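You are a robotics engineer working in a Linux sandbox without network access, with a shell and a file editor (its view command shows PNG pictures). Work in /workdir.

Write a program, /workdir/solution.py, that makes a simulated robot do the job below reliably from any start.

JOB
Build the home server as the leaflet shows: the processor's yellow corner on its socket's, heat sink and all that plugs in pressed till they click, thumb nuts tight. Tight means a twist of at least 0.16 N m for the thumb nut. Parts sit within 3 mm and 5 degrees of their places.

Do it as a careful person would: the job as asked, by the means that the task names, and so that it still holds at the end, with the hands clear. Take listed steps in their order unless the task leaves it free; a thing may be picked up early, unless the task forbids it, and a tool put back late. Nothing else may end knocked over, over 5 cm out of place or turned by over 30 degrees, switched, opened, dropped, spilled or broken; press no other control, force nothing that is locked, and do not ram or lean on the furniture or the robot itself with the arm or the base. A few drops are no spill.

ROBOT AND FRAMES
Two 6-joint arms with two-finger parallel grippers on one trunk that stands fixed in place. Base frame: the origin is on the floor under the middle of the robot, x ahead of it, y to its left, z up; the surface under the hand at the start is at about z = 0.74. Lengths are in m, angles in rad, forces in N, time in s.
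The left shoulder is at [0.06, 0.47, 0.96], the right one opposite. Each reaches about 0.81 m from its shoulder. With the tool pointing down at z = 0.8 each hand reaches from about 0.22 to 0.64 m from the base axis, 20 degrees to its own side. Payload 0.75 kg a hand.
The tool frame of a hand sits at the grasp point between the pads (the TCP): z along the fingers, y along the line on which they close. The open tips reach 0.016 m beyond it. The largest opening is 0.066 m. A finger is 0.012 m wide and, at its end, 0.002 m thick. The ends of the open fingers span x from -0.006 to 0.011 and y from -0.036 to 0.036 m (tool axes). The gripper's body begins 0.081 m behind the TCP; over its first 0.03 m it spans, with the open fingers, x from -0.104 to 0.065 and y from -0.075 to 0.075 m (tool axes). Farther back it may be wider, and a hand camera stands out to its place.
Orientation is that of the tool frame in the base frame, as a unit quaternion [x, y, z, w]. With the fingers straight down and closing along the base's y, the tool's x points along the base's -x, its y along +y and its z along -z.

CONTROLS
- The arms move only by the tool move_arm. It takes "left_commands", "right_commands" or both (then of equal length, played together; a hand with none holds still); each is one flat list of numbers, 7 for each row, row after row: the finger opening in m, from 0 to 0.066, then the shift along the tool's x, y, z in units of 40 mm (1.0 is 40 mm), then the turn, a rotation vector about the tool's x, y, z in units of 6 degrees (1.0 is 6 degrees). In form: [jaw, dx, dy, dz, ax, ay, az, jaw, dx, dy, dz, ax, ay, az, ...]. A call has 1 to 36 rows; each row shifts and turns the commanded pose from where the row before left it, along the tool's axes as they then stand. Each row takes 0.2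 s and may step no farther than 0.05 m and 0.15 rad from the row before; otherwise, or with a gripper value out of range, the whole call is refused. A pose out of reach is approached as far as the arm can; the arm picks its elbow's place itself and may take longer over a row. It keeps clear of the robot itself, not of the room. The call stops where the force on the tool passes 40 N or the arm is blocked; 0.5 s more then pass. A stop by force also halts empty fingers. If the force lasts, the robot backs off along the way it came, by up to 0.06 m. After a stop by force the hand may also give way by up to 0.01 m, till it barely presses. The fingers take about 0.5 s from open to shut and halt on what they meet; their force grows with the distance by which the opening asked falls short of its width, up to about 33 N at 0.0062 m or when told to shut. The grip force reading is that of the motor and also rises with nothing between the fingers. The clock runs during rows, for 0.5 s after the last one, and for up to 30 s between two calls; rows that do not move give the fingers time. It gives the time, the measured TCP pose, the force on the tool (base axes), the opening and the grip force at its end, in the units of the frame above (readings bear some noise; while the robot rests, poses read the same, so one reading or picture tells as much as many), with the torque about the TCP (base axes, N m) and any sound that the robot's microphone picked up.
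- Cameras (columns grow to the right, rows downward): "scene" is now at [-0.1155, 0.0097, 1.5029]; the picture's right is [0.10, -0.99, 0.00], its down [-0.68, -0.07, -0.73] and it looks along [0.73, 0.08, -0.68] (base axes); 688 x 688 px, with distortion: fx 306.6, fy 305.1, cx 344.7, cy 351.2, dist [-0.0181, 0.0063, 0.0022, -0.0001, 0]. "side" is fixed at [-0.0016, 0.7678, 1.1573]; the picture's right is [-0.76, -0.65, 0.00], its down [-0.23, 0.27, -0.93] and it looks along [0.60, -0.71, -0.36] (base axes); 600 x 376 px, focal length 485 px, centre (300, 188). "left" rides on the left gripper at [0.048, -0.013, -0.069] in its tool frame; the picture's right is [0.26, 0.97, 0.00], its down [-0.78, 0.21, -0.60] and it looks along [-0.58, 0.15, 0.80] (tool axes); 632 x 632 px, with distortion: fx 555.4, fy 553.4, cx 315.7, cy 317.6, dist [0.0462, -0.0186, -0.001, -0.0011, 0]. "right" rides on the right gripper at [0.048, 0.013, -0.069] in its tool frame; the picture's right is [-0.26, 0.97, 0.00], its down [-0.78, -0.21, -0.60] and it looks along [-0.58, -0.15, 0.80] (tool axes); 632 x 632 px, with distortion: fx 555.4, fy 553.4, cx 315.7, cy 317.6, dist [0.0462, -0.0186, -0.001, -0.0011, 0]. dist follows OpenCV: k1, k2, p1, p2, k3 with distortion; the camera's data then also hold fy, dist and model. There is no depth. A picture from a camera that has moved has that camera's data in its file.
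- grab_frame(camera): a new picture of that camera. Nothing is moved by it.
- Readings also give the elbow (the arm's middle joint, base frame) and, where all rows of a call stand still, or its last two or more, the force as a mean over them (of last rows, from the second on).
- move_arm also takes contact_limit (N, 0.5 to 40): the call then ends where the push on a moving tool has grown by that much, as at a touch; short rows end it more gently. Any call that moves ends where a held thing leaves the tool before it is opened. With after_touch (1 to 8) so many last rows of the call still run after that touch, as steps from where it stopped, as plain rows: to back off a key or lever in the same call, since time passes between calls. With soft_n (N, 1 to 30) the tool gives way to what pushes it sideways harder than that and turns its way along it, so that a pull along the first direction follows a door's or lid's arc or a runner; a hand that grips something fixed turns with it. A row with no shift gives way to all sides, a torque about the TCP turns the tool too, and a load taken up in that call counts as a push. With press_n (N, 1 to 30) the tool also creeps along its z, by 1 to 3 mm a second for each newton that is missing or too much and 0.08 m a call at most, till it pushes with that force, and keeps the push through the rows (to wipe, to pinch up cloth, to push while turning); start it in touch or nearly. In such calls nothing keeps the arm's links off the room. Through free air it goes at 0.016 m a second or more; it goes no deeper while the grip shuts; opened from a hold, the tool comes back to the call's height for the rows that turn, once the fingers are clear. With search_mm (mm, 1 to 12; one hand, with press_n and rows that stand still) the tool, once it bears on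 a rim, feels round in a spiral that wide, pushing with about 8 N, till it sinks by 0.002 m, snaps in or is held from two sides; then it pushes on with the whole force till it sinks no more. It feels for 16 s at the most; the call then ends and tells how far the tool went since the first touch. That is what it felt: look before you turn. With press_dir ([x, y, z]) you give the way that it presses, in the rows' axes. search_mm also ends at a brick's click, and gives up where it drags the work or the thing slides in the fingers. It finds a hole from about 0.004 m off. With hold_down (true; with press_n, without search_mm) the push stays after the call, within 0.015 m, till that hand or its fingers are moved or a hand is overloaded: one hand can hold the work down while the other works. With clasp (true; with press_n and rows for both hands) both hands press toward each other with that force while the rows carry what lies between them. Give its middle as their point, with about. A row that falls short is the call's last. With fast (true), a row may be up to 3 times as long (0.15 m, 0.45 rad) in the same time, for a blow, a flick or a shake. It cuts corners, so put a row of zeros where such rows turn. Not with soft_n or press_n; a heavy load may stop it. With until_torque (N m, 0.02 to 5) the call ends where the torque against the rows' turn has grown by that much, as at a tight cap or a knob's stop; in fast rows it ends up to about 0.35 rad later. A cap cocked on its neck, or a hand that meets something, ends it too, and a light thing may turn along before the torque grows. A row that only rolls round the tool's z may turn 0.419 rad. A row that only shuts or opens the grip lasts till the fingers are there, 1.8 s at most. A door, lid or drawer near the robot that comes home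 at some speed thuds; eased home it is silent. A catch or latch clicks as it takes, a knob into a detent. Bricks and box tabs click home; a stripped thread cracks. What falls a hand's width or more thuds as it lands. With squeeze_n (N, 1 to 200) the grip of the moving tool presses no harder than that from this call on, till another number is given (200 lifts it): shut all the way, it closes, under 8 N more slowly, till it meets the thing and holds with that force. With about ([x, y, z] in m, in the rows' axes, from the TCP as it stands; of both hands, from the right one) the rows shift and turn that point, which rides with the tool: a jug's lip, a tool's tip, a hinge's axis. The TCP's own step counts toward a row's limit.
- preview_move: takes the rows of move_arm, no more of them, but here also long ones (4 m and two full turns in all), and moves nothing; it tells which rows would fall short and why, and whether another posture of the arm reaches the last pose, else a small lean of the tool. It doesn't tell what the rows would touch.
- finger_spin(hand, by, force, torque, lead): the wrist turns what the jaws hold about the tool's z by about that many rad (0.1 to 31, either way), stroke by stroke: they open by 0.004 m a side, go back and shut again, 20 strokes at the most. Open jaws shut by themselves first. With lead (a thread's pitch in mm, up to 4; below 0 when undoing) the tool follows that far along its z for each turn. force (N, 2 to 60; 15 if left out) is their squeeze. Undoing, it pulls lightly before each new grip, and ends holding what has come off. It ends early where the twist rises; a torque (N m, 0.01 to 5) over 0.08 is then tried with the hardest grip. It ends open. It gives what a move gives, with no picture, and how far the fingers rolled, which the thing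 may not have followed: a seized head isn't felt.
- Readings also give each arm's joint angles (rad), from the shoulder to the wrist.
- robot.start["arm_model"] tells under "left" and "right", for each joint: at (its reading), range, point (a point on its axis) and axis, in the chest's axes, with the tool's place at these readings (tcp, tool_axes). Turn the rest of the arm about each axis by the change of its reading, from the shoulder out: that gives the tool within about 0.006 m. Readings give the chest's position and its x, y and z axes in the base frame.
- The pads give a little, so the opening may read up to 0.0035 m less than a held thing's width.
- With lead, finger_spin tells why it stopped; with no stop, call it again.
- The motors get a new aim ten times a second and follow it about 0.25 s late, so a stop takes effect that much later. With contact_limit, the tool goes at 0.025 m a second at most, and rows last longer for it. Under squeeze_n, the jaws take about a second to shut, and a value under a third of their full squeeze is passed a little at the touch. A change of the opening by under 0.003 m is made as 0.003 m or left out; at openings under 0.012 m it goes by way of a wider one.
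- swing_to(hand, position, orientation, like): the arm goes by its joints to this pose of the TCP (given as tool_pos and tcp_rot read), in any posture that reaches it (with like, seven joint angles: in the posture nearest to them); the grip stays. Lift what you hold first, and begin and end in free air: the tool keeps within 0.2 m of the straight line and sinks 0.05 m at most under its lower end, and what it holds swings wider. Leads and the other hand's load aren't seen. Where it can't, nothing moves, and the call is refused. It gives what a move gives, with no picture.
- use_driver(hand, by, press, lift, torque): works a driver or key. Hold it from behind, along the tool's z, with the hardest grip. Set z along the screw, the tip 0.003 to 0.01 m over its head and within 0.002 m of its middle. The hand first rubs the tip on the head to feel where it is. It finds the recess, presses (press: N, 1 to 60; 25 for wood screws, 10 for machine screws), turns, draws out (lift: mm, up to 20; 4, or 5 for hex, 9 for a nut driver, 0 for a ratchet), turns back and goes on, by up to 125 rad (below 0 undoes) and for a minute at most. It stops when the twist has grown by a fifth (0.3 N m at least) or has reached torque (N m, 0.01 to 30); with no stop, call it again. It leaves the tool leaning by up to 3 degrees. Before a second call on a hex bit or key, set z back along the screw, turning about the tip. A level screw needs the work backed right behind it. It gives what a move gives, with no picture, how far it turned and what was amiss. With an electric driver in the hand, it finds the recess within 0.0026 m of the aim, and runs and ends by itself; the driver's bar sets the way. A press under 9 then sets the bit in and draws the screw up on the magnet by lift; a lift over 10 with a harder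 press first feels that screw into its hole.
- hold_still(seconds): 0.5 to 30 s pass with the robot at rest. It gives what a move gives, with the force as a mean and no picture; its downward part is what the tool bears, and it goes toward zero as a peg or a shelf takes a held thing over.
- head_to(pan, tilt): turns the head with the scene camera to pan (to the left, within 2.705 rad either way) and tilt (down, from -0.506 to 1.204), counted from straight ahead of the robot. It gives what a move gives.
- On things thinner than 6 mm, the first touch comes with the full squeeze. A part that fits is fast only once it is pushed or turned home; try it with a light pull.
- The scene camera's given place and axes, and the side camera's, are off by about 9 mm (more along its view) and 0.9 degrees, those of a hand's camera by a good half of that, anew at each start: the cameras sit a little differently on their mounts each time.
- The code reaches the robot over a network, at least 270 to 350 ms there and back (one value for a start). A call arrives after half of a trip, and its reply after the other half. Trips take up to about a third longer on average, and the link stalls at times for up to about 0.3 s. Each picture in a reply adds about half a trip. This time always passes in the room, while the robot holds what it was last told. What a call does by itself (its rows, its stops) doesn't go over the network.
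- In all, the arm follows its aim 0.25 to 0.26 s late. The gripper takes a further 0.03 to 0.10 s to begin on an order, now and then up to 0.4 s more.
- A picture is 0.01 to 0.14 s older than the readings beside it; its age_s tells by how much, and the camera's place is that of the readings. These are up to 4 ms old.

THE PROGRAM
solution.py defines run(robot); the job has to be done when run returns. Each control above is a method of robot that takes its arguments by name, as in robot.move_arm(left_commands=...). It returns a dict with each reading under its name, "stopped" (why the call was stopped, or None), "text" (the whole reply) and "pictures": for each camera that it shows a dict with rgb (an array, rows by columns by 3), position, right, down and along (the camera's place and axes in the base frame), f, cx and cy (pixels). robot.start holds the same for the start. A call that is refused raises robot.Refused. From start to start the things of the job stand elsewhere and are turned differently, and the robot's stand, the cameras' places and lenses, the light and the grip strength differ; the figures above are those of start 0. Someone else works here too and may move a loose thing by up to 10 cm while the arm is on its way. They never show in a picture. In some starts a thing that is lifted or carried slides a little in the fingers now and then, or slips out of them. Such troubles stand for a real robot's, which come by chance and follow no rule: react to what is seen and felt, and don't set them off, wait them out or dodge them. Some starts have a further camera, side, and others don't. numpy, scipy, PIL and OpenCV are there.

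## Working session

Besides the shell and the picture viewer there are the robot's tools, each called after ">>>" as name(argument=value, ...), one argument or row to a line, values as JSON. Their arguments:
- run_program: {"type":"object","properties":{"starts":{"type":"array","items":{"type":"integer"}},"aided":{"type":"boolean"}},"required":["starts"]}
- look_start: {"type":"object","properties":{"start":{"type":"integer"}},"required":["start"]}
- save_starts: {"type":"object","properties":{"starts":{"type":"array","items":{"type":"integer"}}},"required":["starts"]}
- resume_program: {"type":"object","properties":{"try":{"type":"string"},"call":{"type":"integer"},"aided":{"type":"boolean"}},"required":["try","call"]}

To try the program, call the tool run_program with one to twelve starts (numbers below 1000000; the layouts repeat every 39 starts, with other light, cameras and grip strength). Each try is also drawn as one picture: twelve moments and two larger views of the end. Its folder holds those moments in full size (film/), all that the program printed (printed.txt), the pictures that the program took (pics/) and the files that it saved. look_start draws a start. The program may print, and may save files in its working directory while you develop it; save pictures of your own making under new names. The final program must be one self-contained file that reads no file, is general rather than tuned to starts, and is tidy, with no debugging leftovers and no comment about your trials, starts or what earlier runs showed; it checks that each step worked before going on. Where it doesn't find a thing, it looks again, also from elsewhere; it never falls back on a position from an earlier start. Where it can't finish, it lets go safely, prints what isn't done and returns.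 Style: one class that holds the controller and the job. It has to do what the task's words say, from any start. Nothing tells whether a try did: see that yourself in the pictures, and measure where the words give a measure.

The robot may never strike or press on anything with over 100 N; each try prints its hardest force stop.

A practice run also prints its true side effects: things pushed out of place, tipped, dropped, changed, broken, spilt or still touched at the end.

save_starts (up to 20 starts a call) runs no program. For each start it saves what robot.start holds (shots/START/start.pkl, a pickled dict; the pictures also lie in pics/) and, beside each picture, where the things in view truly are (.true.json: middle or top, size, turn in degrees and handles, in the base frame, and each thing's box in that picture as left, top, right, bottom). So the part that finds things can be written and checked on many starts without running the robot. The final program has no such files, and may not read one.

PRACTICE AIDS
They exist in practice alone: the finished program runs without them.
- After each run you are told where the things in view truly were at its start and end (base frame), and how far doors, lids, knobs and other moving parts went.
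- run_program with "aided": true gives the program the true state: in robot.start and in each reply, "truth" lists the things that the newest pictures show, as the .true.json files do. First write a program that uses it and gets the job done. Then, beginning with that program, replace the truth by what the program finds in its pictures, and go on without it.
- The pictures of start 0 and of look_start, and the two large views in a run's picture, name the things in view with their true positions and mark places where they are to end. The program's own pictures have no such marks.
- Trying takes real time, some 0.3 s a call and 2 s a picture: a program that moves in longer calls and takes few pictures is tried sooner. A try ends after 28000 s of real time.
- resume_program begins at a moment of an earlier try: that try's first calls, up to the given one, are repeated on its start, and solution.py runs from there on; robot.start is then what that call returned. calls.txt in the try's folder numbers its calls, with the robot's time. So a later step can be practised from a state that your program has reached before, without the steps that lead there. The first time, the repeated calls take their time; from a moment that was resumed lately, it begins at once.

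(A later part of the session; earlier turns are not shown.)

```bash
cd /workdir && wc -l src/*.py && cat src/10_geom.py src/20_arm.py src/30_models.py
```

```text
  108 src/10_geom.py
   73 src/20_arm.py
  246 src/30_models.py
  304 src/40_vision.py
  477 src/50_class.py
  246 src/55_stage.py
  245 src/60_parts.py
  191 src/70_job.py
 1890 total
"""Builds the home server: finds the parts by matching edge models to the pictures, and fits them one by one."""
import itertools

import cv2
import numpy as np
from scipy.spatial.transform import Rotation

MM = 0.001
DEG = np.pi / 180
UNITS = np.array([MM] * 3 + [DEG] * 3)
UP = np.array([0.0, 0.0, 1.0])
DOWN = np.diag([-1.0, 1.0, -1.0])
TABLE_Z = 0.74
SIDES = ("left", "right")


# ---------------------------------------------------------------- poses

def spin(vector):
    return cv2.Rodrigues(np.asarray(vector, float))[0]


def rot(axis, angle):
    return spin(np.eye(3)["xyz".index(axis)] * angle)


def rotvec(matrix):
    return Rotation.from_matrix(matrix).as_rotvec()


def frame(place=(0, 0, 0), axes=None):
    pose = np.eye(4)
    pose[:3, 3] = place
    if axes is not None:
        pose[:3, :3] = axes
    return pose


def twist(six):
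    return frame(six[:3], spin(six[3:]))


def untwist(pose):
    return np.r_[pose[:3, 3], rotvec(pose[:3, :3])]


def inv(pose):
    return frame(-pose[:3, :3].T @ pose[:3, 3], pose[:3, :3].T)


def adjoint(pose):
    """Takes a small twist from the frame that pose describes to the frame that pose is given in."""
    axes = pose[:3, :3]
    return np.block([[axes, np.cross(pose[:3, 3], axes.T).T], [np.zeros((3, 3)), axes]])


def carry(pose, points):
    return np.asarray(points, float) @ pose[:3, :3].T + pose[:3, 3]


def shifted(pose, by):
    return frame(pose[:3, 3] + by, pose[:3, :3])


def raised(pose, by):
    return shifted(pose, UP * by)


def apart(goal, pose):
    """The shift and turn (base axes) that lead from pose to goal."""
    return np.r_[goal[:3, 3] - pose[:3, 3], rotvec(goal[:3, :3] @ pose[:3, :3].T)]


def between(start, end, share):
    step = apart(end, start) * share
    return frame(start[:3, 3] + step[:3], spin(step[3:]) @ start[:3, :3])


def yaw_of(pose):
    return np.arctan2(pose[1, 0], pose[0, 0])


def lying(x, y, yaw, z=TABLE_Z):
    return frame((x, y, z), rot("z", yaw))


def spot(place):
    """An unturned pose from a place in mm."""
    return frame(np.array(place) * MM)


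def wrap(angle, period=2 * np.pi):
    return (angle + period / 2) % period - period / 2


def norm(vector):
    return float(np.linalg.norm(vector))


def other(side):
    return SIDES[1 - SIDES.index(side)]


def spread_of(sigmas):
    """The covariance of a twist from its six standard errors in mm and degrees."""
    return np.diag((np.array(sigmas, float) * UNITS) ** 2)


# ---------------------------------------------------------------- the arms' geometry

JOINTS = [0, 1, 3, 4, 5, 6]
STRAIGHTEST_ELBOW = 0.48
FLATTEST_WRIST = 0.3


def links_of(chain, angles):
    """The pose of the link after each joint, counted from where it is at the angles "at"."""
    link, links = np.eye(4), []
    for point, axis, angle in zip(chain["point"], chain["axis"], angles - chain["at"]):
        turn = spin(axis * angle)
        link = link @ frame(point - turn @ point, turn)
        links.append(link)
    return links


def chain_of(model, chest):
    """An arm's six axes and its tool in the base frame, with the wrist's three joints at zero."""
    axes = np.array(model["axis"])[JOINTS]
    chain = {"at": np.array(model["at"])[JOINTS], "point": np.array(model["point"])[JOINTS] + chest,
             "axis": axes / np.linalg.norm(axes, axis=1)[:, None]}
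    tool = frame(np.array(model["tcp"]) + chest, Rotation.from_matrix(np.array(model["tool_axes"]).T).as_matrix())
    at = np.r_[chain["at"][:3], 0, 0, 0]
    links = links_of(chain, at)
    limits = np.array(model["range"])[JOINTS] + [0.07, -0.07]
    limits[2, 0], limits[3], limits[4, 0] = STRAIGHTEST_ELBOW, (-2.0, 2.0), FLATTEST_WRIST
    return {"at": at, "limits": limits, "tool": links[-1] @ tool,
            "point": np.array([carry(link, point) for link, point in zip(links, chain["point"])]),
            "axis": np.array([link[:3, :3] @ axis for link, axis in zip(links, chain["axis"])])}


def forward(chain, angles):
    return links_of(chain, angles)[-1] @ chain["tool"]


def jacobian(chain, angles):
    """The tool's shift and turn (base axes) with each joint."""
    links = np.array(links_of(chain, angles))
    axes = np.einsum("jab,jb->ja", links[:, :3, :3], chain["axis"])
    points = np.einsum("jab,jb->ja", links[:, :3, :3], chain["point"]) + links[:, :3, 3]
    return np.r_[np.cross(axes, (links[-1] @ chain["tool"])[:3, 3] - points).T, axes.T]


def inverse(chain, goal):
    """The joint angles (elbow up, wrist bent down) that put the tool at goal, or None if it is out of reach."""
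    shoulder, elbow, wrist = chain["point"][[1, 2, 4]]
    ahead = np.cross(chain["axis"][1], UP)
    upper, lower = (complex(link @ ahead, link[2]) for link in (elbow - shoulder, wrist - elbow))
    aim = carry(goal @ inv(chain["tool"]), wrist) - shoulder
    span = complex(np.hypot(aim[0], aim[1]), aim[2])
    bend = (abs(upper) ** 2 + abs(span) ** 2 - abs(lower) ** 2) / (2 * abs(upper) * abs(span))
    if abs(bend) >= 1:
        return None
    new_upper = span / abs(span) * abs(upper) * np.exp(1j * np.arccos(bend))
    swing = wrap(np.arctan2(aim[1], aim[0]) - np.arctan2(ahead[1], ahead[0]))
    lean, dip = np.angle(upper / new_upper), np.angle(lower / (span - new_upper))
    roll, pitch = chain["axis"][3], chain["axis"][4]
    basis = np.c_[roll, pitch, np.cross(roll, pitch)]
    forearm = rot("z", swing) @ spin(chain["axis"][1] * dip)
    rest = basis.T @ forearm.T @ goal[:3, :3] @ chain["tool"][:3, :3].T @ basis
    angles = chain["at"] + [swing * chain["axis"][0, 2], lean, dip - lean, np.arctan2(rest[1, 0], -rest[2, 0]),
                            np.arccos(np.clip(rest[0, 0], -1, 1)), np.arctan2(rest[0, 1], rest[0, 2])]
    inside = (angles > chain["limits"][:, 0]).all() and (angles < chain["limits"][:, 1]).all()
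    return angles if inside else None


def ease_of(chain, angles):
    """From 0 for a posture at a joint's limit to 1 for one that is well inside them all."""
    room = np.minimum(angles - chain["limits"][:, 0], chain["limits"][:, 1] - angles)
    return float(np.clip(room / [0.2, 0.2, 0.45, 0.8, 0.35, 0.2], 0, 1).min())


# ---------------------------------------------------------------- the things' shapes (mm; X right, Y away, Z up)

TABLE, WOOD, HOLDER = (135, 150, 155), (190, 165, 115), (170, 145, 100)
BLACK, GREY, GOLD, GLASS = (42, 44, 46), (75, 75, 80), (190, 150, 50), (140, 135, 108)
COPPER, SHINY = (195, 120, 60), (np.nan,) * 3
SIGNS = (-1, 1)
POSTS = {"far left": (-102, 82), "near left": (-102, -82), "far right": (102, 82), "near right": (102, -82)}
SOCKET = (-52, -40)


def block(x, y, z, colour, trust=1.0, is_round=False):
    return {"low": np.array([min(x), min(y), min(z)], float), "high": np.array([max(x), max(y), max(z)], float),
            "colour": colour, "trust": trust, "round": is_round, "shade": 0.62}


def slab(x, y, half_x, half_y, z, colour, trust=1.0):
    return block((x - half_x, x + half_x), (y - half_y, y + half_y), z, colour, trust)


def rod(x, y, radius, z, colour, trust=1.0):
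    return block((x - radius, x + radius), (y - radius, y + radius), z, colour, trust, True)


def moved(blocks, by):
    return [{**b, "low": b["low"] + by, "high": b["high"] + by} for b in blocks]


def guides(x, y, half_x, half_y, depth, wall, z, colour, trust=1.0):
    """The two U-shaped guides that take a card's ends."""
    blocks = []
    for end in SIGNS:
        outer = y + end * half_y
        blocks.append(block((x - half_x, x + half_x), (outer, outer - end * wall), z, colour, trust))
        blocks += [block((x + s * half_x, x + s * (half_x - wall)), (outer, outer - end * depth), z, colour, trust)
                   for s in SIGNS]
    return blocks


def card(thick, long, tall, tongue, colour, tray, slot, mouth):
    half = long / 2
    blocks = [slab(0, 0, thick / 2, half, (5.8, tall), colour), block((-0.9, 0.9), tongue, (0, 5.8), GOLD, 0.4),
              block((-thick / 2 - 0.1, thick / 2 + 0.1), (-half - 0.1, 8.5 - half), (tall - 8.5, tall + 0.1), GREY)]
    return {"kind": "card", "blocks": blocks, "size": (thick, long, tall), "on": "parts tray",
            "home": (*tray, 5), "seat": (*slot, 16.5), "mouth": mouth, "entry": mouth - 21.5}


def tube(post, across):
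    return {"kind": "tube", "size": (14, 14, 118), "on": "cover tray", "home": (across, 108, 4),
            "blocks": [rod(0, 0, 7.1, (0, 118), (60, 60, 62)), rod(0, 0, 3.4, (117, 118.05), (10, 10, 10))],
            "seat": (*POSTS[post], 8), "entry": 132}


def nut(post, tray):
    return {"kind": "nut", "size": (24, 24, 14), "on": "parts tray", "home": (*tray, 4),
            "blocks": [{**rod(0, 0, 12.25, (4.2, 14), (205, 160, 35)), "shade": np.nan},
                       rod(0, 0, 8, (0, 4.2), GOLD, 0), rod(0, 0, 3.3, (13, 14.05), (60, 38, 10))],
            "seat": (*POSTS[post], 130), "entry": 10}


PARTS = {
    "processor": {
        "kind": "processor", "size": (36, 36, 4), "on": "parts tray", "home": (85, 5, 16), "seat": (*SOCKET, 21),
        "entry": 3, "blocks": [slab(0, 0, 18, 18, (0, 4), (182, 187, 192))]},
    "heat sink": {
        "kind": "heat sink", "size": (50, 50, 30), "on": "parts tray", "home": (-70, -95, 4), "seat": (*SOCKET, 26),
        "entry": 11,
        "blocks": [slab(0, 0, 25, 25, (0, 5), (60, 36, 18)), slab(0, 0, 38, 7, (0, 4), COPPER, 2),
                   *(rod(s * 32, 0, 2.8, (3, 4.05), (70, 70, 45), 2) for s in SIGNS),
                   *({**slab(3.5 * k, 0, 0.5, 25, (5, 30), COPPER, 1 if abs(k) == 7 else 0.15), "shade": 0.3}
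                     for k in range(-7, 8))]},
    "first memory module": card(5, 68, 35, (-29, 29), (110, 70, 150), (-95, 5), (8, -40), 32),
    "second memory module": card(5, 68, 35, (-29, 29), (110, 70, 150), (-55, 5), (35, -40), 32),
    "controller card": card(5, 62, 65, (-26, -4), (205, 208, 200), (25, 5), (72, 41), 36),
    "network card": card(5, 62, 60, (-26, -4), (55, 140, 140), (-15, 5), (64, -40), 36),
    "boot stick": {
        "kind": "stick", "size": (8, 18, 41), "on": "parts tray", "home": (85, 100, 4.5), "seat": (-76, 41, 16.5),
        "entry": 7.5,
        "blocks": [slab(0, 0, 3.9, 8.9, (8, 41), (215, 120, 55)), slab(0, 0, 1.5, 4.3, (0, 8), SHINY, 0.4)]},
    "grey drive": card(7, 70, 105, (-29, 4), (165, 168, 172), (-55, 100), (39, 41), 52),
    "blue drive": card(7, 70, 105, (-29, 4), (70, 100, 185), (25, 100), (11, 41), 52),
    "yellow drive": card(7, 70, 105, (-29, 4), (215, 185, 55), (-95, 100), (-17, 41), 52),
    "red drive": card(7, 70, 105, (-29, 4), (190, 70, 70), (-15, 100), (-45, 41), 52),
    **{f"{post} spacer tube": tube(post, across) for post, across in zip(POSTS, (-90, 30, -30, 90))},
    "clear cover": {
        "kind": "cover", "size": (230, 190, 26), "on": "cover tray", "home": (0, -40, 18), "seat": (0, 0, 126),
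        "entry": 14,
        "blocks": [slab(0, 0, 115, 95, (3.7, 4), GLASS), slab(0, 0, 34, 6.4, (4, 26), SHINY),
                   *(rod(x, y, 3.9, (3, 4.05), SHINY) for x, y in POSTS.values())]},
    **{f"{post} thumb nut": nut(post, tray) for post, tray in (("far right", (85, -115)), ("near right", (85, -60)),
                                                               ("near left", (25, -115)), ("far left", (25, -60)))},
}
TRAYS = ("parts tray", "cover tray")
CARDS = [part for part in PARTS.values() if part["kind"] == "card"]


def chassis_blocks():
    x, y = SOCKET
    blocks = [slab(0, 0, 115, 95, (0, 8), GREY), slab(0, 0, 93, 83, (14, 16.1), (60, 135, 90)),
              slab(x, y, 21.5, 21.5, (16, 21), GREY), slab(-76, 41, 4.6, 7.6, (16, 24.2), SHINY, 0.5)]
    blocks += [rod(*post, 2.9, (8, 140), SHINY, 0.6) for post in POSTS.values()]
    blocks += [rod(x + s * 32, y, 2, (16, 37), SHINY, 0.5) for s in SIGNS]
    for s, t in itertools.product(SIGNS, SIGNS):
        blocks += [block((x + s * 21.5, x + s * a), (y + t * 21.5, y + t * b), (21, 24), GREY)
                   for a, b in ((19.4, 11), (11, 19.4))]
    for part in CARDS:
        (thick, long, _), (x, y, _) = part["size"], part["seat"]
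        blocks += guides(x, y, thick / 2 + 3.3, long / 2 + 3.35, 7, 2, (16, part["mouth"]), BLACK)
        blocks.append(slab(x, y, thick / 2 + 0.3, long / 2 + 1, (16, 22), BLACK))
    return blocks


def tray_blocks():
    return [slab(0, 0, 128, 148, (0, 4), WOOD, 0),
            *(slab(s * 128.25, 0, 1.75, 144, (0, 12), WOOD, 0.5) for s in SIGNS),
            *(slab(0, s * 148.25, 124, 1.75, (0, 12), WOOD, 0.5) for s in SIGNS)]


def holder_blocks():
    blocks = [slab(85, 5, 14, 14, (4, 16), HOLDER, 0.2), slab(85, 100, 7, 11, (4, 12), HOLDER, 0.2)]
    for part in CARDS:
        (thick, long, _), (x, y, _) = part["size"], part["home"]
        blocks += guides(x, y, thick / 2 + 5, long / 2 + 5, 10, 4.6, (4, 23.7), HOLDER, 0.5)
    return blocks


SHAPES = {"chassis": chassis_blocks(), "parts tray": tray_blocks() + holder_blocks(),
          "cover tray": tray_blocks() + [slab(0, -40 + s * 50, 100, 5, (4, 18), WOOD, 0.3) for s in SIGNS],
          **{name: part["blocks"] for name, part in PARTS.items()}}

STAND = [block((100, 190), (-400, 400), (780, 835), GREY)]

# A finger's sections, from the tip back: z, x from, x to, and how far its two faces lie outside the opening.
FINGER = np.array([(16, -0.2, 7.8, 0, 1.8), (-36, -26, 18.5, 4, 24), (-42, -28, 24, 4.5, 25),
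                   (-47, -29, 27, 5, 25), (-52, -29, 28, 5.5, 25), (-57, -25, 24, 6, 25)])


def hand_blocks(side, gap):
    """The gripper, its two cameras and the wrist in the tool's frame, with the fingers gap (m) apart."""
    blocks = [block((-29, 23), (-75, 75), (-75, -96), GREY, 0), block((-35, 33), (-75, 75), (-96, -101), GREY, 0),
              slab(44, -16 if side == "left" else 16, 23, 17, (-70, -95), GREY, 0),
              block((-108, -30), (-22, 22), (-96, -136), GREY, 0), slab(-3, 0, 33, 30, (-101, -230), GREY, 0)]
    for front, back in itertools.pairwise((16, 11, 5, -3, -12, -24, -40, -75)):
        low, high, _, thick = (np.interp(-max(back, -52), -FINGER[:, 0], column) for column in FINGER[:, 1:].T)
        blocks += [block((low, high), (s * gap / MM / 2, s * (gap / MM / 2 + thick)), (front, back), GREY, 0)
                   for s in SIGNS]
    return blocks


def bounds(blocks):
    return np.array([b["low"] for b in blocks]) * MM, np.array([b["high"] for b in blocks]) * MM


def skin(blocks, spacing=6.0):
    """Points on the blocks' sides and tops."""
    points = []
    for b in blocks:
        counts = np.maximum(np.ceil((b["high"] - b["low"]) / spacing).astype(int), 1) + 1
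        share = np.stack(np.meshgrid(*(np.linspace(0, 1, n) for n in counts)), -1).reshape(-1, 3)
        share = share[(share[:, :2] % 1 == 0).any(1) | (share[:, 2] == 1)]
        if b["round"]:
            away = share[:, :2] - 0.5
            share[:, :2] = 0.5 + away * np.minimum(1, 0.5 / np.maximum(np.linalg.norm(away, axis=1), 1e-6))[:, None]
        points.append(b["low"] + share * (b["high"] - b["low"]))
    points = np.concatenate(points)
    return points[np.unique(np.round(points / 2), axis=0, return_index=True)[1]] * MM


def room_around(boxes, pose, points, far=0.03):
    """How far (up to far) the points are from the boxes and the boxes' corners from the table; negative inside."""
    low, high = boxes
    lowest = pose[2, 3] + np.minimum(low * pose[2, :3], high * pose[2, :3]).sum(1).min()
    near = carry(inv(pose), points[points[:, 2] > lowest - far]).astype(np.float32)
    near = near[((near > low.min(0) - far) & (near < high.max(0) + far)).all(1)][:, None]
    if not len(near):
        return min(far, lowest - TABLE_Z)
    outside = np.maximum(low.astype(np.float32) - near, near - high.astype(np.float32))
    distance = np.sqrt((np.maximum(outside, 0) ** 2).sum(2)) + np.minimum(outside.max(2), 0)
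    return min(far, lowest - TABLE_Z, float(distance.min()))


def grip_at(point, heading, tilt):
    """The tool's pose with the middle of its tips' ends at point (mm), leaning by tilt towards heading (degrees)."""
    axes = rot("z", heading * DEG) @ rot("y", -tilt * DEG) @ DOWN
    return frame((np.array(point, float) - axes @ (3, 0, 16)) * MM, axes)


def grips_of(name, at_home):
    """The ways to hold a part: the tool's pose in its frame, the width between the pads, and a cost.

    At home the processor lies on a pedestal, which lets the fingertips reach past its underside."""
    kind, (across, long, tall) = PARTS[name]["kind"], PARTS[name]["size"]
    grips = []
    if kind == "card":
        depth = 17 if tall < 40 else 22
        for heading, tilt, along in itertools.product((90, -90), range(0, 41, 8), (-12, -6, 0, 6, 12)):
            ahead = along + np.sign(heading) * depth / 2 * np.tan(tilt * DEG)
            grips.append((grip_at((0, ahead, tall - depth), heading, tilt), across, tilt / 60 + abs(along) / 50))
    elif kind == "tube":
        grips = [(grip_at((13 * np.sin(tilt * DEG), 0, tall - 26 + tilt / 8), 0, tilt), across, tilt / 120)
                 for tilt in range(0, 61, 6)]
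    elif kind == "cover":
        grips = [(grip_at((8 * np.tan(tilt * DEG), 0, 8), 0, tilt), 12.8, tilt / 60) for tilt in range(0, 37, 6)]
    elif kind == "nut":
        grips = [(frame((0, 0, 0.019), DOWN), across, 0)]
    else:
        low = {"processor": 0.5 - 3.5 * at_home, "heat sink": 12, "stick": 24}[kind]
        for heading, tilt in itertools.product((0, 90, 180, 270), range(0, 25, 6)):
            width = across if heading % 180 else long
            grips.append((grip_at((0, 0, low + 4 * np.sin(tilt * DEG)), heading, tilt), width, tilt / 60))
    return [(pose, width * MM, cost) for pose, width, cost in grips]


def handles_of(name):
    """The ways to hold the chassis by a post, or a tray by its outer rim, so as to slide it; each with a cost."""
    if name != "chassis":
        across = 128.25 * (-1 if name == "parts tray" else 1)
        return [(grip_at((across, along, 6 + 4 * np.sin(tilt * DEG)), heading, tilt), abs(along - 10) / 70 + tilt / 90)
                for along, heading, tilt in itertools.product(range(-80, 101, 10), (90, -90), (0, 15, 30))]
    grips = []
    for (x, y), heading, tilt in itertools.product(POSTS.values(), range(0, 360, 20), (0, 25, 40, 55)):
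        ahead = rot("z", heading * DEG)[:, 0] * (9 * np.sin(tilt * DEG) + 2 * (tilt > 0))
        grips.append((grip_at(ahead + (x, y, 58 - tilt / 4), heading, tilt), abs(tilt - 25) / 100))
    return grips


def inner_rim(tray, sign):
    """How far (y) a tray reaches towards the middle from the left (sign 1) or the right (sign -1)."""
    return sign * (sign * carry(tray, [(s * 0.13, t * 0.15, 0) for s in SIGNS for t in SIGNS])[:, 1]).min()


def kind_of(name):
    return PARTS[name]["kind"] if name in PARTS else name


def hand_for(name):
    """The hand that fits a part: the one beside its tray or, for a nut, beside its post."""
    on_right = PARTS[name]["seat"][0] > 0 if kind_of(name) == "nut" else PARTS[name]["on"] == "cover tray"
    return SIDES[on_right]


def turns_of(name):
    """The turns about its upright axis that leave a part the same."""
    count = {"tube": 24, "nut": 12, "cover": 2}.get(kind_of(name), 1)
    return [frame(axes=rot("z", 2 * np.pi * k / count)) for k in range(count)]
```

```bash
cd /workdir && cat src/40_vision.py
```

```text
# ---------------------------------------------------------------- seeing

def camera_pose(pic):
    u, _, vt = np.linalg.svd(np.c_[pic["right"], pic["down"], pic["along"]])
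    return frame(pic["position"], u @ vt)


def pixels(pic, points):
    """Where points, given in the camera's frame, show in its picture."""
    depth = np.maximum(points[..., 2], 1e-3)
    x, y = np.clip(points[..., 0] / depth, -2, 2), np.clip(points[..., 1] / depth, -2, 2)
    k1, k2, p1, p2, k3 = pic.get("dist", np.zeros(5))
    r2 = np.minimum(x * x + y * y, 2.5)
    gain = 1 + r2 * (k1 + r2 * (k2 + r2 * k3))
    u = x * gain + 2 * p1 * x * y + p2 * (r2 + 2 * x * x)
    v = y * gain + p1 * (r2 + 2 * y * y) + 2 * p2 * x * y
    return np.stack([pic["f"] * u + pic["cx"], pic.get("fy", pic["f"]) * v + pic["cy"]], -1)


def sight_lines(pic, uv):
    lens = np.array([[pic["f"], 0, pic["cx"]], [0, pic.get("fy", pic["f"]), pic["cy"]], [0, 0, 1]])
    flat = cv2.undistortPoints(np.asarray(uv, float).reshape(-1, 1, 2), lens,
                               np.asarray(pic.get("dist", np.zeros(5)), float)).reshape(-1, 2)
    return np.c_[flat, np.ones(len(flat))]


def finger_mask(pic, eye, gap):
    """Is 1 where the fingers show in a hand's picture; eye is the camera's pose in the tool's frame."""
    mask = np.zeros(pic["rgb"].shape[:2], np.uint8)
    for sign, sections in itertools.product(SIGNS, (FINGER[:2], FINGER[1:])):
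        corners = [(x, sign * (gap / MM / 2 + t), z) for z, *sizes in sections for x in sizes[:2] for t in sizes[2:]]
        corners = carry(inv(eye), np.array(corners) * MM)
        share = np.linspace(0, 1, 9)[:, None, None, None]
        points = (corners[:, None] * share + corners * (1 - share)).reshape(-1, 3)
        points = points[points[:, 2] > 0.003]
        cv2.fillConvexPoly(mask, cv2.convexHull(pixels(pic, points).astype(np.int32)), 1)
    return mask


def solid(blocks, spacing=2.5):
    """A rigid model of boxes and upright rods, with points along the edges that are to be matched."""
    low, high = bounds(blocks)
    model = {"low": low, "high": high, "round": np.array([b["round"] for b in blocks]),
             "colour": np.array([b["colour"] for b in blocks], float),
             "trust": np.array([b["trust"] for b in blocks], float), "shade": np.array([b["shade"] for b in blocks]),
             "spacing": spacing}
    size = (model["high"] - model["low"]) / MM
    which, share, along = [], [], []
    for k in np.flatnonzero(model["trust"] > 0):
        if model["round"][k]:
            count = max(10, int(np.pi * size[k, 0] / spacing))
            a = np.arange(count) * 2 * np.pi / count
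            for level in (0, 1):
                which.append(np.full(count, k))
                share.append(np.c_[0.5 + 0.5 * np.cos(a), 0.5 + 0.5 * np.sin(a), np.full(count, level)])
                along.append(np.c_[-np.sin(a), np.cos(a), np.zeros(count)])
            continue
        for axis in range(3):
            count = int(size[k, axis] / spacing / (1 + size[k, axis] / 150) + 0.4)
            for corner in ((0, 0), (0, 1), (1, 0), (1, 1)) if count else ():
                row = np.insert(np.tile(np.array(corner, float), (count, 1)), axis,
                                (np.arange(count) + 0.5) / count, 1)
                which.append(np.full(count, k))
                share.append(row)
                along.append(np.tile(np.eye(3)[axis], (count, 1)))
    model["edges"] = [np.concatenate(part) for part in (which, share, along)] if which else None
    return model


def trace(scene, lines):
    """Depth and colour of what the sight lines meet first; scene lists (model, its pose in the camera)."""
    depth = np.full(len(lines), np.inf)
    colour = np.tile(np.array(TABLE, float), (len(lines), 1))
    for model, pose in scene:
        eye = inv(pose)[:3, 3].astype(np.float32)
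        way = (lines @ pose[:3, :3]).astype(np.float32)
        way[np.abs(way) < 1e-7] = 1e-7
        ends = (np.stack([model["low"].min(0), model["high"].max(0)])[:, None] - eye) / way
        some = np.flatnonzero(ends.min(0).max(1) < ends.max(0).min(1))
        if not len(some):
            continue
        way = way[some]
        low, high = (model["low"] - eye).astype(np.float32), (model["high"] - eye).astype(np.float32)
        enter, leave = [], []
        for axis in range(3):
            a, b = low[:, axis] / way[:, axis, None], high[:, axis] / way[:, axis, None]
            enter.append(np.minimum(a, b))
            leave.append(np.maximum(a, b))
        side_in, side_out = np.maximum(enter[0], enter[1]), np.minimum(leave[0], leave[1])
        rods = model["round"]
        if rods.any():
            middle, radius = (low[rods, :2] + high[rods, :2]) / 2, (high[rods, 0] - low[rods, 0]) / 2
            square = (way[:, :2] ** 2).sum(1)[:, None]
            miss = way[:, :1] * middle[:, 1] - way[:, 1:2] * middle[:, 0]
            room = radius ** 2 * square - miss ** 2
            half, nearest = np.sqrt(np.maximum(room, 0)) / square, way[:, :2] @ middle.T / square
            side_in[:, rods], side_out[:, rods] = np.where(room > 0, nearest - half, np.inf), nearest + half
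        first = np.maximum(side_in, enter[2])
        first[(first >= np.minimum(side_out, leave[2])) | (first < 0.005)] = np.inf
        k = first.argmin(1)
        rows = np.arange(len(k))
        front = first[rows, k] < depth[some]
        from_above = (enter[2][rows, k] >= side_in[rows, k]) & (way[:, 2] < 0)
        depth[some[front]] = first[rows, k][front]
        colour[some[front]] = (model["colour"][k] * np.where(from_above, 1.0, model["shade"][k])[:, None])[front]
    return depth, colour


def outline(pic, model, pose, others=(), most=900):
    """The model's edge points that should show, each with its normal and the colour step across it."""
    which, share, along = model["edges"]
    eye = inv(pose)[:3, 3]
    for k in np.flatnonzero(model["round"] & (model["trust"] > 0)):
        size = model["high"][k] - model["low"][k]
        count = int(size[2] / MM / model["spacing"] / 1.5)
        away = eye[:2] - (model["low"][k, :2] + size[:2] / 2)
        if count and norm(away) > size[0]:
            for side in (-1, 1):
                a = np.arctan2(away[1], away[0]) + side * np.arccos(size[0] / 2 / norm(away))
                rim = np.tile([0.5 + 0.5 * np.cos(a), 0.5 + 0.5 * np.sin(a)], (count, 1))
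                which = np.r_[which, np.full(count, k)]
                share = np.r_[share, np.c_[rim, (np.arange(count) + 0.5) / count]]
                along = np.r_[along, np.tile([0.0, 0.0, 1.0], (count, 1))]
    points = model["low"][which] + share * (model["high"] - model["low"])[which]
    seen = carry(pose, points)
    uv = pixels(pic, seen)
    height, width = pic["rgb"].shape[:2]
    keep = (seen[:, 2] > 0.02) & (uv > 4).all(1) & (uv[:, 0] < width - 5) & (uv[:, 1] < height - 5)
    if "hidden" in pic:
        at = np.clip(uv.astype(int), 0, [width - 1, height - 1])
        keep &= pic["hidden"][at[:, 1], at[:, 0]] == 0
    keep = np.flatnonzero(keep)
    if len(keep) > 3 * most:
        keep = keep[np.random.default_rng(0).permutation(len(keep))[:3 * most]]
    which, share, points, seen, uv = which[keep], share[keep], points[keep], seen[keep], uv[keep]
    step = pixels(pic, seen + 1e-4 * along[keep] @ pose[:3, :3].T) - uv
    normal = np.c_[step[:, 1], -step[:, 0]] / np.maximum(np.linalg.norm(step, axis=1), 1e-9)[:, None]
    line, aside = seen / seen[:, 2:], np.c_[normal / pic["f"], np.zeros(len(uv))]
    scene = [(model, pose), *others]
    depth, colour = trace(scene, np.r_[line - 1.3 * aside, line + 1.3 * aside])
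    depth, colour = depth.reshape(2, -1), colour.reshape(2, -1, 3)
    gap = (depth - seen[:, 2]) / seen[:, 2]
    change = colour[1] - colour[0]
    shiny = np.isnan(change[:, 0])
    strength = np.where(shiny, 60, np.linalg.norm(np.nan_to_num(change), axis=1))
    free = trace(scene, line)[0] > seen[:, 2] * 0.994
    good = np.flatnonzero(free & (gap.min(0) > -0.03) & (np.abs(gap).min(0) < 0.05) & (strength > 15))
    weight = model["trust"][which] * np.minimum(strength / 60, 1) * np.where(share[:, 2] == 1, 1, 0.5)
    return {"points": points[good], "normal": normal[good], "uv": uv[good], "shiny": shiny[good],
            "change": np.nan_to_num(change[good]) / strength[good, None], "weight": weight[good],
            "line": 27 * which[good] + ((share[good] > 0.01).astype(int) + (share[good] > 0.99)) @ [9, 3, 1]}


def smooth(pic, blur):
    """The picture, blurred and brought to a common brightness."""
    key = ("smooth", blur)
    if key not in pic:
        image = cv2.GaussianBlur(pic["rgb"].astype(np.float32), (0, 0), blur)
        pic[key] = image * (170 / max(float(np.percentile(image[::8, ::8], 92)), 40))
    return pic[key]


def edge_response(steps, edges):
    """How well colour steps (edges by places by 3) agree with those that the model expects."""
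    size = np.linalg.norm(steps, axis=-1)
    agree = (steps * edges["change"][:, None]).sum(-1)
    agree = agree - 0.4 * np.sqrt(np.maximum(size ** 2 - agree ** 2, 0))
    return np.maximum(np.where(edges["shiny"][:, None], 0.8 * size, agree), 0)


def candidates(pic, edges, reach, blur):
    """Offsets along each normal at which the picture has a fitting edge, and their worth (0 to 1)."""
    ticks = np.arange(-reach - 2, reach + 3, dtype=np.float32)
    at = (edges["uv"][:, None] + ticks[None, :, None] * edges["normal"][:, None]).astype(np.float32)
    tangent = (edges["normal"][:, None, ::-1] * [1, -1]).astype(np.float32)
    image = smooth(pic, blur)
    values = sum(cv2.remap(image, at + k * tangent, None, cv2.INTER_LINEAR, borderMode=cv2.BORDER_REPLICATE)
                 for k in (-1.5, 0, 1.5)) / 3
    response = edge_response((values[:, 2:] - values[:, :-2]) / 2, edges)
    before, here, after = response[:, :-2], response[:, 1:-1], response[:, 2:]
    peak = (here > before) & (here >= after)
    offset = ticks[2:-2] + np.where(peak, (after - before) / np.maximum(4 * here - 2 * before - 2 * after, 1e-6), 0)
    return offset, peak * here ** 2 / (here ** 2 + (4.0 / max(blur, 1)) ** 2)


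def pixel_rates(pic, pose, edges):
    """How far each edge point moves along its normal for a small twist of the model in its own frame."""
    seen = carry(pose, edges["points"])
    n = edges["normal"] * pic["f"] / seen[:, 2:]
    push = np.c_[n, -(n * seen[:, :2]).sum(1) / seen[:, 2]] @ pose[:3, :3]
    return np.c_[push, np.cross(edges["points"], push)]


def fit(pic, model, pose, doubt, others=(), reaches=(8, 4, 2)):
    """Draws a model onto the picture's edges from a guess whose errors have the covariance doubt.

    The points of one edge share that edge's error, so a long edge counts little more than a short one.
    Gives the pose in the camera, the information that the picture holds on it, and the share of edges found."""
    guess, belief = pose, np.linalg.inv(doubt)
    found = {"pose": pose, "info": np.zeros((6, 6)), "share": 0.0, "count": 0}
    for reach in reaches:
        edges = outline(pic, model, pose, others)
        if len(edges["uv"]) < 8:
            return found
        offset, worth = candidates(pic, edges, reach + 1, 0.8 if reach < 6 else 1.3)
        rates = pixel_rates(pic, pose, edges)
        drift, move = untwist(inv(guess) @ pose), np.zeros(6)
        shared = 0.25 ** 2 + (0.15 * MM * pic["f"] / carry(pose, edges["points"])[:, 2]) ** 2
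        for spread in np.geomspace(max(reach / 2, 0.7), max(reach / 6, 0.6), 6):
            near = worth * np.exp(-0.5 * ((offset - (rates @ move)[:, None]) / spread) ** 2)
            total = near.sum(1)
            aim = (near * offset).sum(1) / np.maximum(total, 1e-9)
            weight = edges["weight"] * total / (total + 0.25) / (1.5 * spread) ** 2
            weight /= 1 + shared * np.bincount(edges["line"], weight)[edges["line"]]
            info = rates.T @ (weight[:, None] * rates)
            move = np.linalg.solve(info + belief, rates.T @ (weight * aim) - belief @ drift)
        pose = pose @ twist(move)
        hit = (worth * (np.abs(offset - (rates @ move)[:, None]) < 1.2)).max(1)
        found = {"pose": pose, "info": info, "count": float(hit @ edges["weight"]), "edges": edges, "hit": hit,
                 "share": float(hit @ edges["weight"] / edges["weight"].sum())}
    return found


def gradients(pic, blur):
    key = ("gradients", blur)
    if key not in pic:
        image = smooth(pic, blur)
        pic[key] = np.stack([cv2.Sobel(image, -1, *order, ksize=3) / 8 for order in ((1, 0), (0, 1))], 2)
    return pic[key]


def sample(edges, count):
    few = np.random.default_rng(1).permutation(len(edges["uv"]))[:count]
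    return {key: value[few] for key, value in edges.items()}


def agreement(pic, edges, uv, blur):
    """The share of edges found with the edge points put at uv (edges by guesses by 2), for each guess."""
    height, width = pic["rgb"].shape[:2]
    at = np.clip(np.rint(uv).astype(np.int32), 0, [width - 1, height - 1])
    both = gradients(pic, blur)[at[..., 1], at[..., 0]]
    normal = edges["normal"].astype(np.float32)[:, None, :, None]
    across = both[:, :, 0] * normal[:, :, 0] + both[:, :, 1] * normal[:, :, 1]
    lengthwise = both[:, :, 0] * normal[:, :, 1] - both[:, :, 1] * normal[:, :, 0]
    response = np.maximum(edge_response(across, edges) - 0.7 * np.linalg.norm(lengthwise, axis=-1), 0)
    return edges["weight"] @ (response / (response + 8.0 / blur)) / edges["weight"].sum()


def seek(pic, model, pose, doubt, others=(), tries=2500, keep=3):
    """Like fit, for a guess that may be many pixels off: tries poses drawn from the doubt and fits the best."""
    edges = outline(pic, model, pose, others)
    if len(edges["uv"]) < 8:
        return fit(pic, model, pose, doubt, others)
    random, edges = np.random.default_rng(1), sample(edges, 140)
    root = np.linalg.cholesky(doubt)
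    base = pixels(pic, carry(pose, edges["points"]))
    rates = np.stack([pixels(pic, carry(pose @ twist(0.05 * column), edges["points"])) - base
                      for column in root.T], 1) / 0.05
    spread = np.sqrt((rates ** 2).sum(1).mean())
    if spread < 2.5:
        return fit(pic, model, pose, doubt, others)
    draws, shrink = random.standard_normal((tries, 6)) * 1.15, 1.0
    draws[0] = 0
    for blur in [b for b in (6.0, 3.5) if b < spread / 2.5] + [2.0]:
        score = agreement(pic, edges, base[:, None] + np.einsum("gk,ekc->egc", draws, rates), blur)
        best = draws[np.argsort(0.002 * (draws ** 2).sum(1) - score)[:25]]
        shrink = min(shrink * 0.6, 1.5 * blur / spread)
        draws = np.repeat(best, tries // 50, 0) + shrink * random.standard_normal((25 * (tries // 50), 6))
        draws[:25] = best
    starts = []
    for draw in best:
        if len(starts) < keep and all(np.abs(np.einsum("k,ekc->ec", draw - s, rates)).mean() > 2.5 for s in starts):
            starts.append(draw)
    fits = [fit(pic, model, pose @ twist(root @ draw), doubt, others, (8, 3)) for draw in starts]
    winner = max(fits, key=lambda found: found["share"])
    return fit(pic, model, winner["pose"], doubt, others, (3, 2))


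def scan(pic, model, camera, around, radius, swing, keep=4):
    """The likeliest poses of a thing that stands within radius of the pose around, turned by up to swing."""
    size = norm(model["high"].max(0)[:2] - model["low"].min(0)[:2]) / 2
    scale = pic["f"] / norm(carry(camera, around[:3, 3]))
    blur = round(max(size * scale / 20, radius * scale / 40, 2.5), 1)
    step = 1.4 * blur / scale
    poses = [around @ frame(axes=rot("z", yaw))
             for yaw in np.linspace(-swing, swing, 2 * int(swing * size / step / 1.3 + 1) + 1)]
    for level, count, most in ((1, int(radius / step), 8 * keep), (2, 3, keep)):
        shifts = np.array([(x, y, 0) for x, y in itertools.product(range(-count, count + 1), repeat=2)
                           if np.hypot(x, y) <= count]) @ around[:3, :3].T * step / level
        options = []
        for pose in poses:
            edges = sample(outline(pic, model, camera @ pose, most=150 * level), 130 * level)
            if len(edges["uv"]) >= 8:
                seen = carry(camera @ pose, edges["points"])[:, None] + shifts @ camera[:3, :3].T
                score = agreement(pic, edges, pixels(pic, seen.astype(np.float32)), blur / level)
                options += [(score[k], shifted(pose, shifts[k])) for k in np.argsort(-score)[:5]]
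        best = []
        for _, pose in sorted(options, key=lambda option: -option[0]):
            if len(best) < most and all(norm(apart(pose, rival) * [1, 1, 1, 0, 0, size]) > 2 * step for rival in best):
                best.append(pose)
        poses = [pose @ frame(axes=rot("z", k * 0.6 * step / size)) for pose in best for k in (-1, 0, 1)]
    return best, step
```

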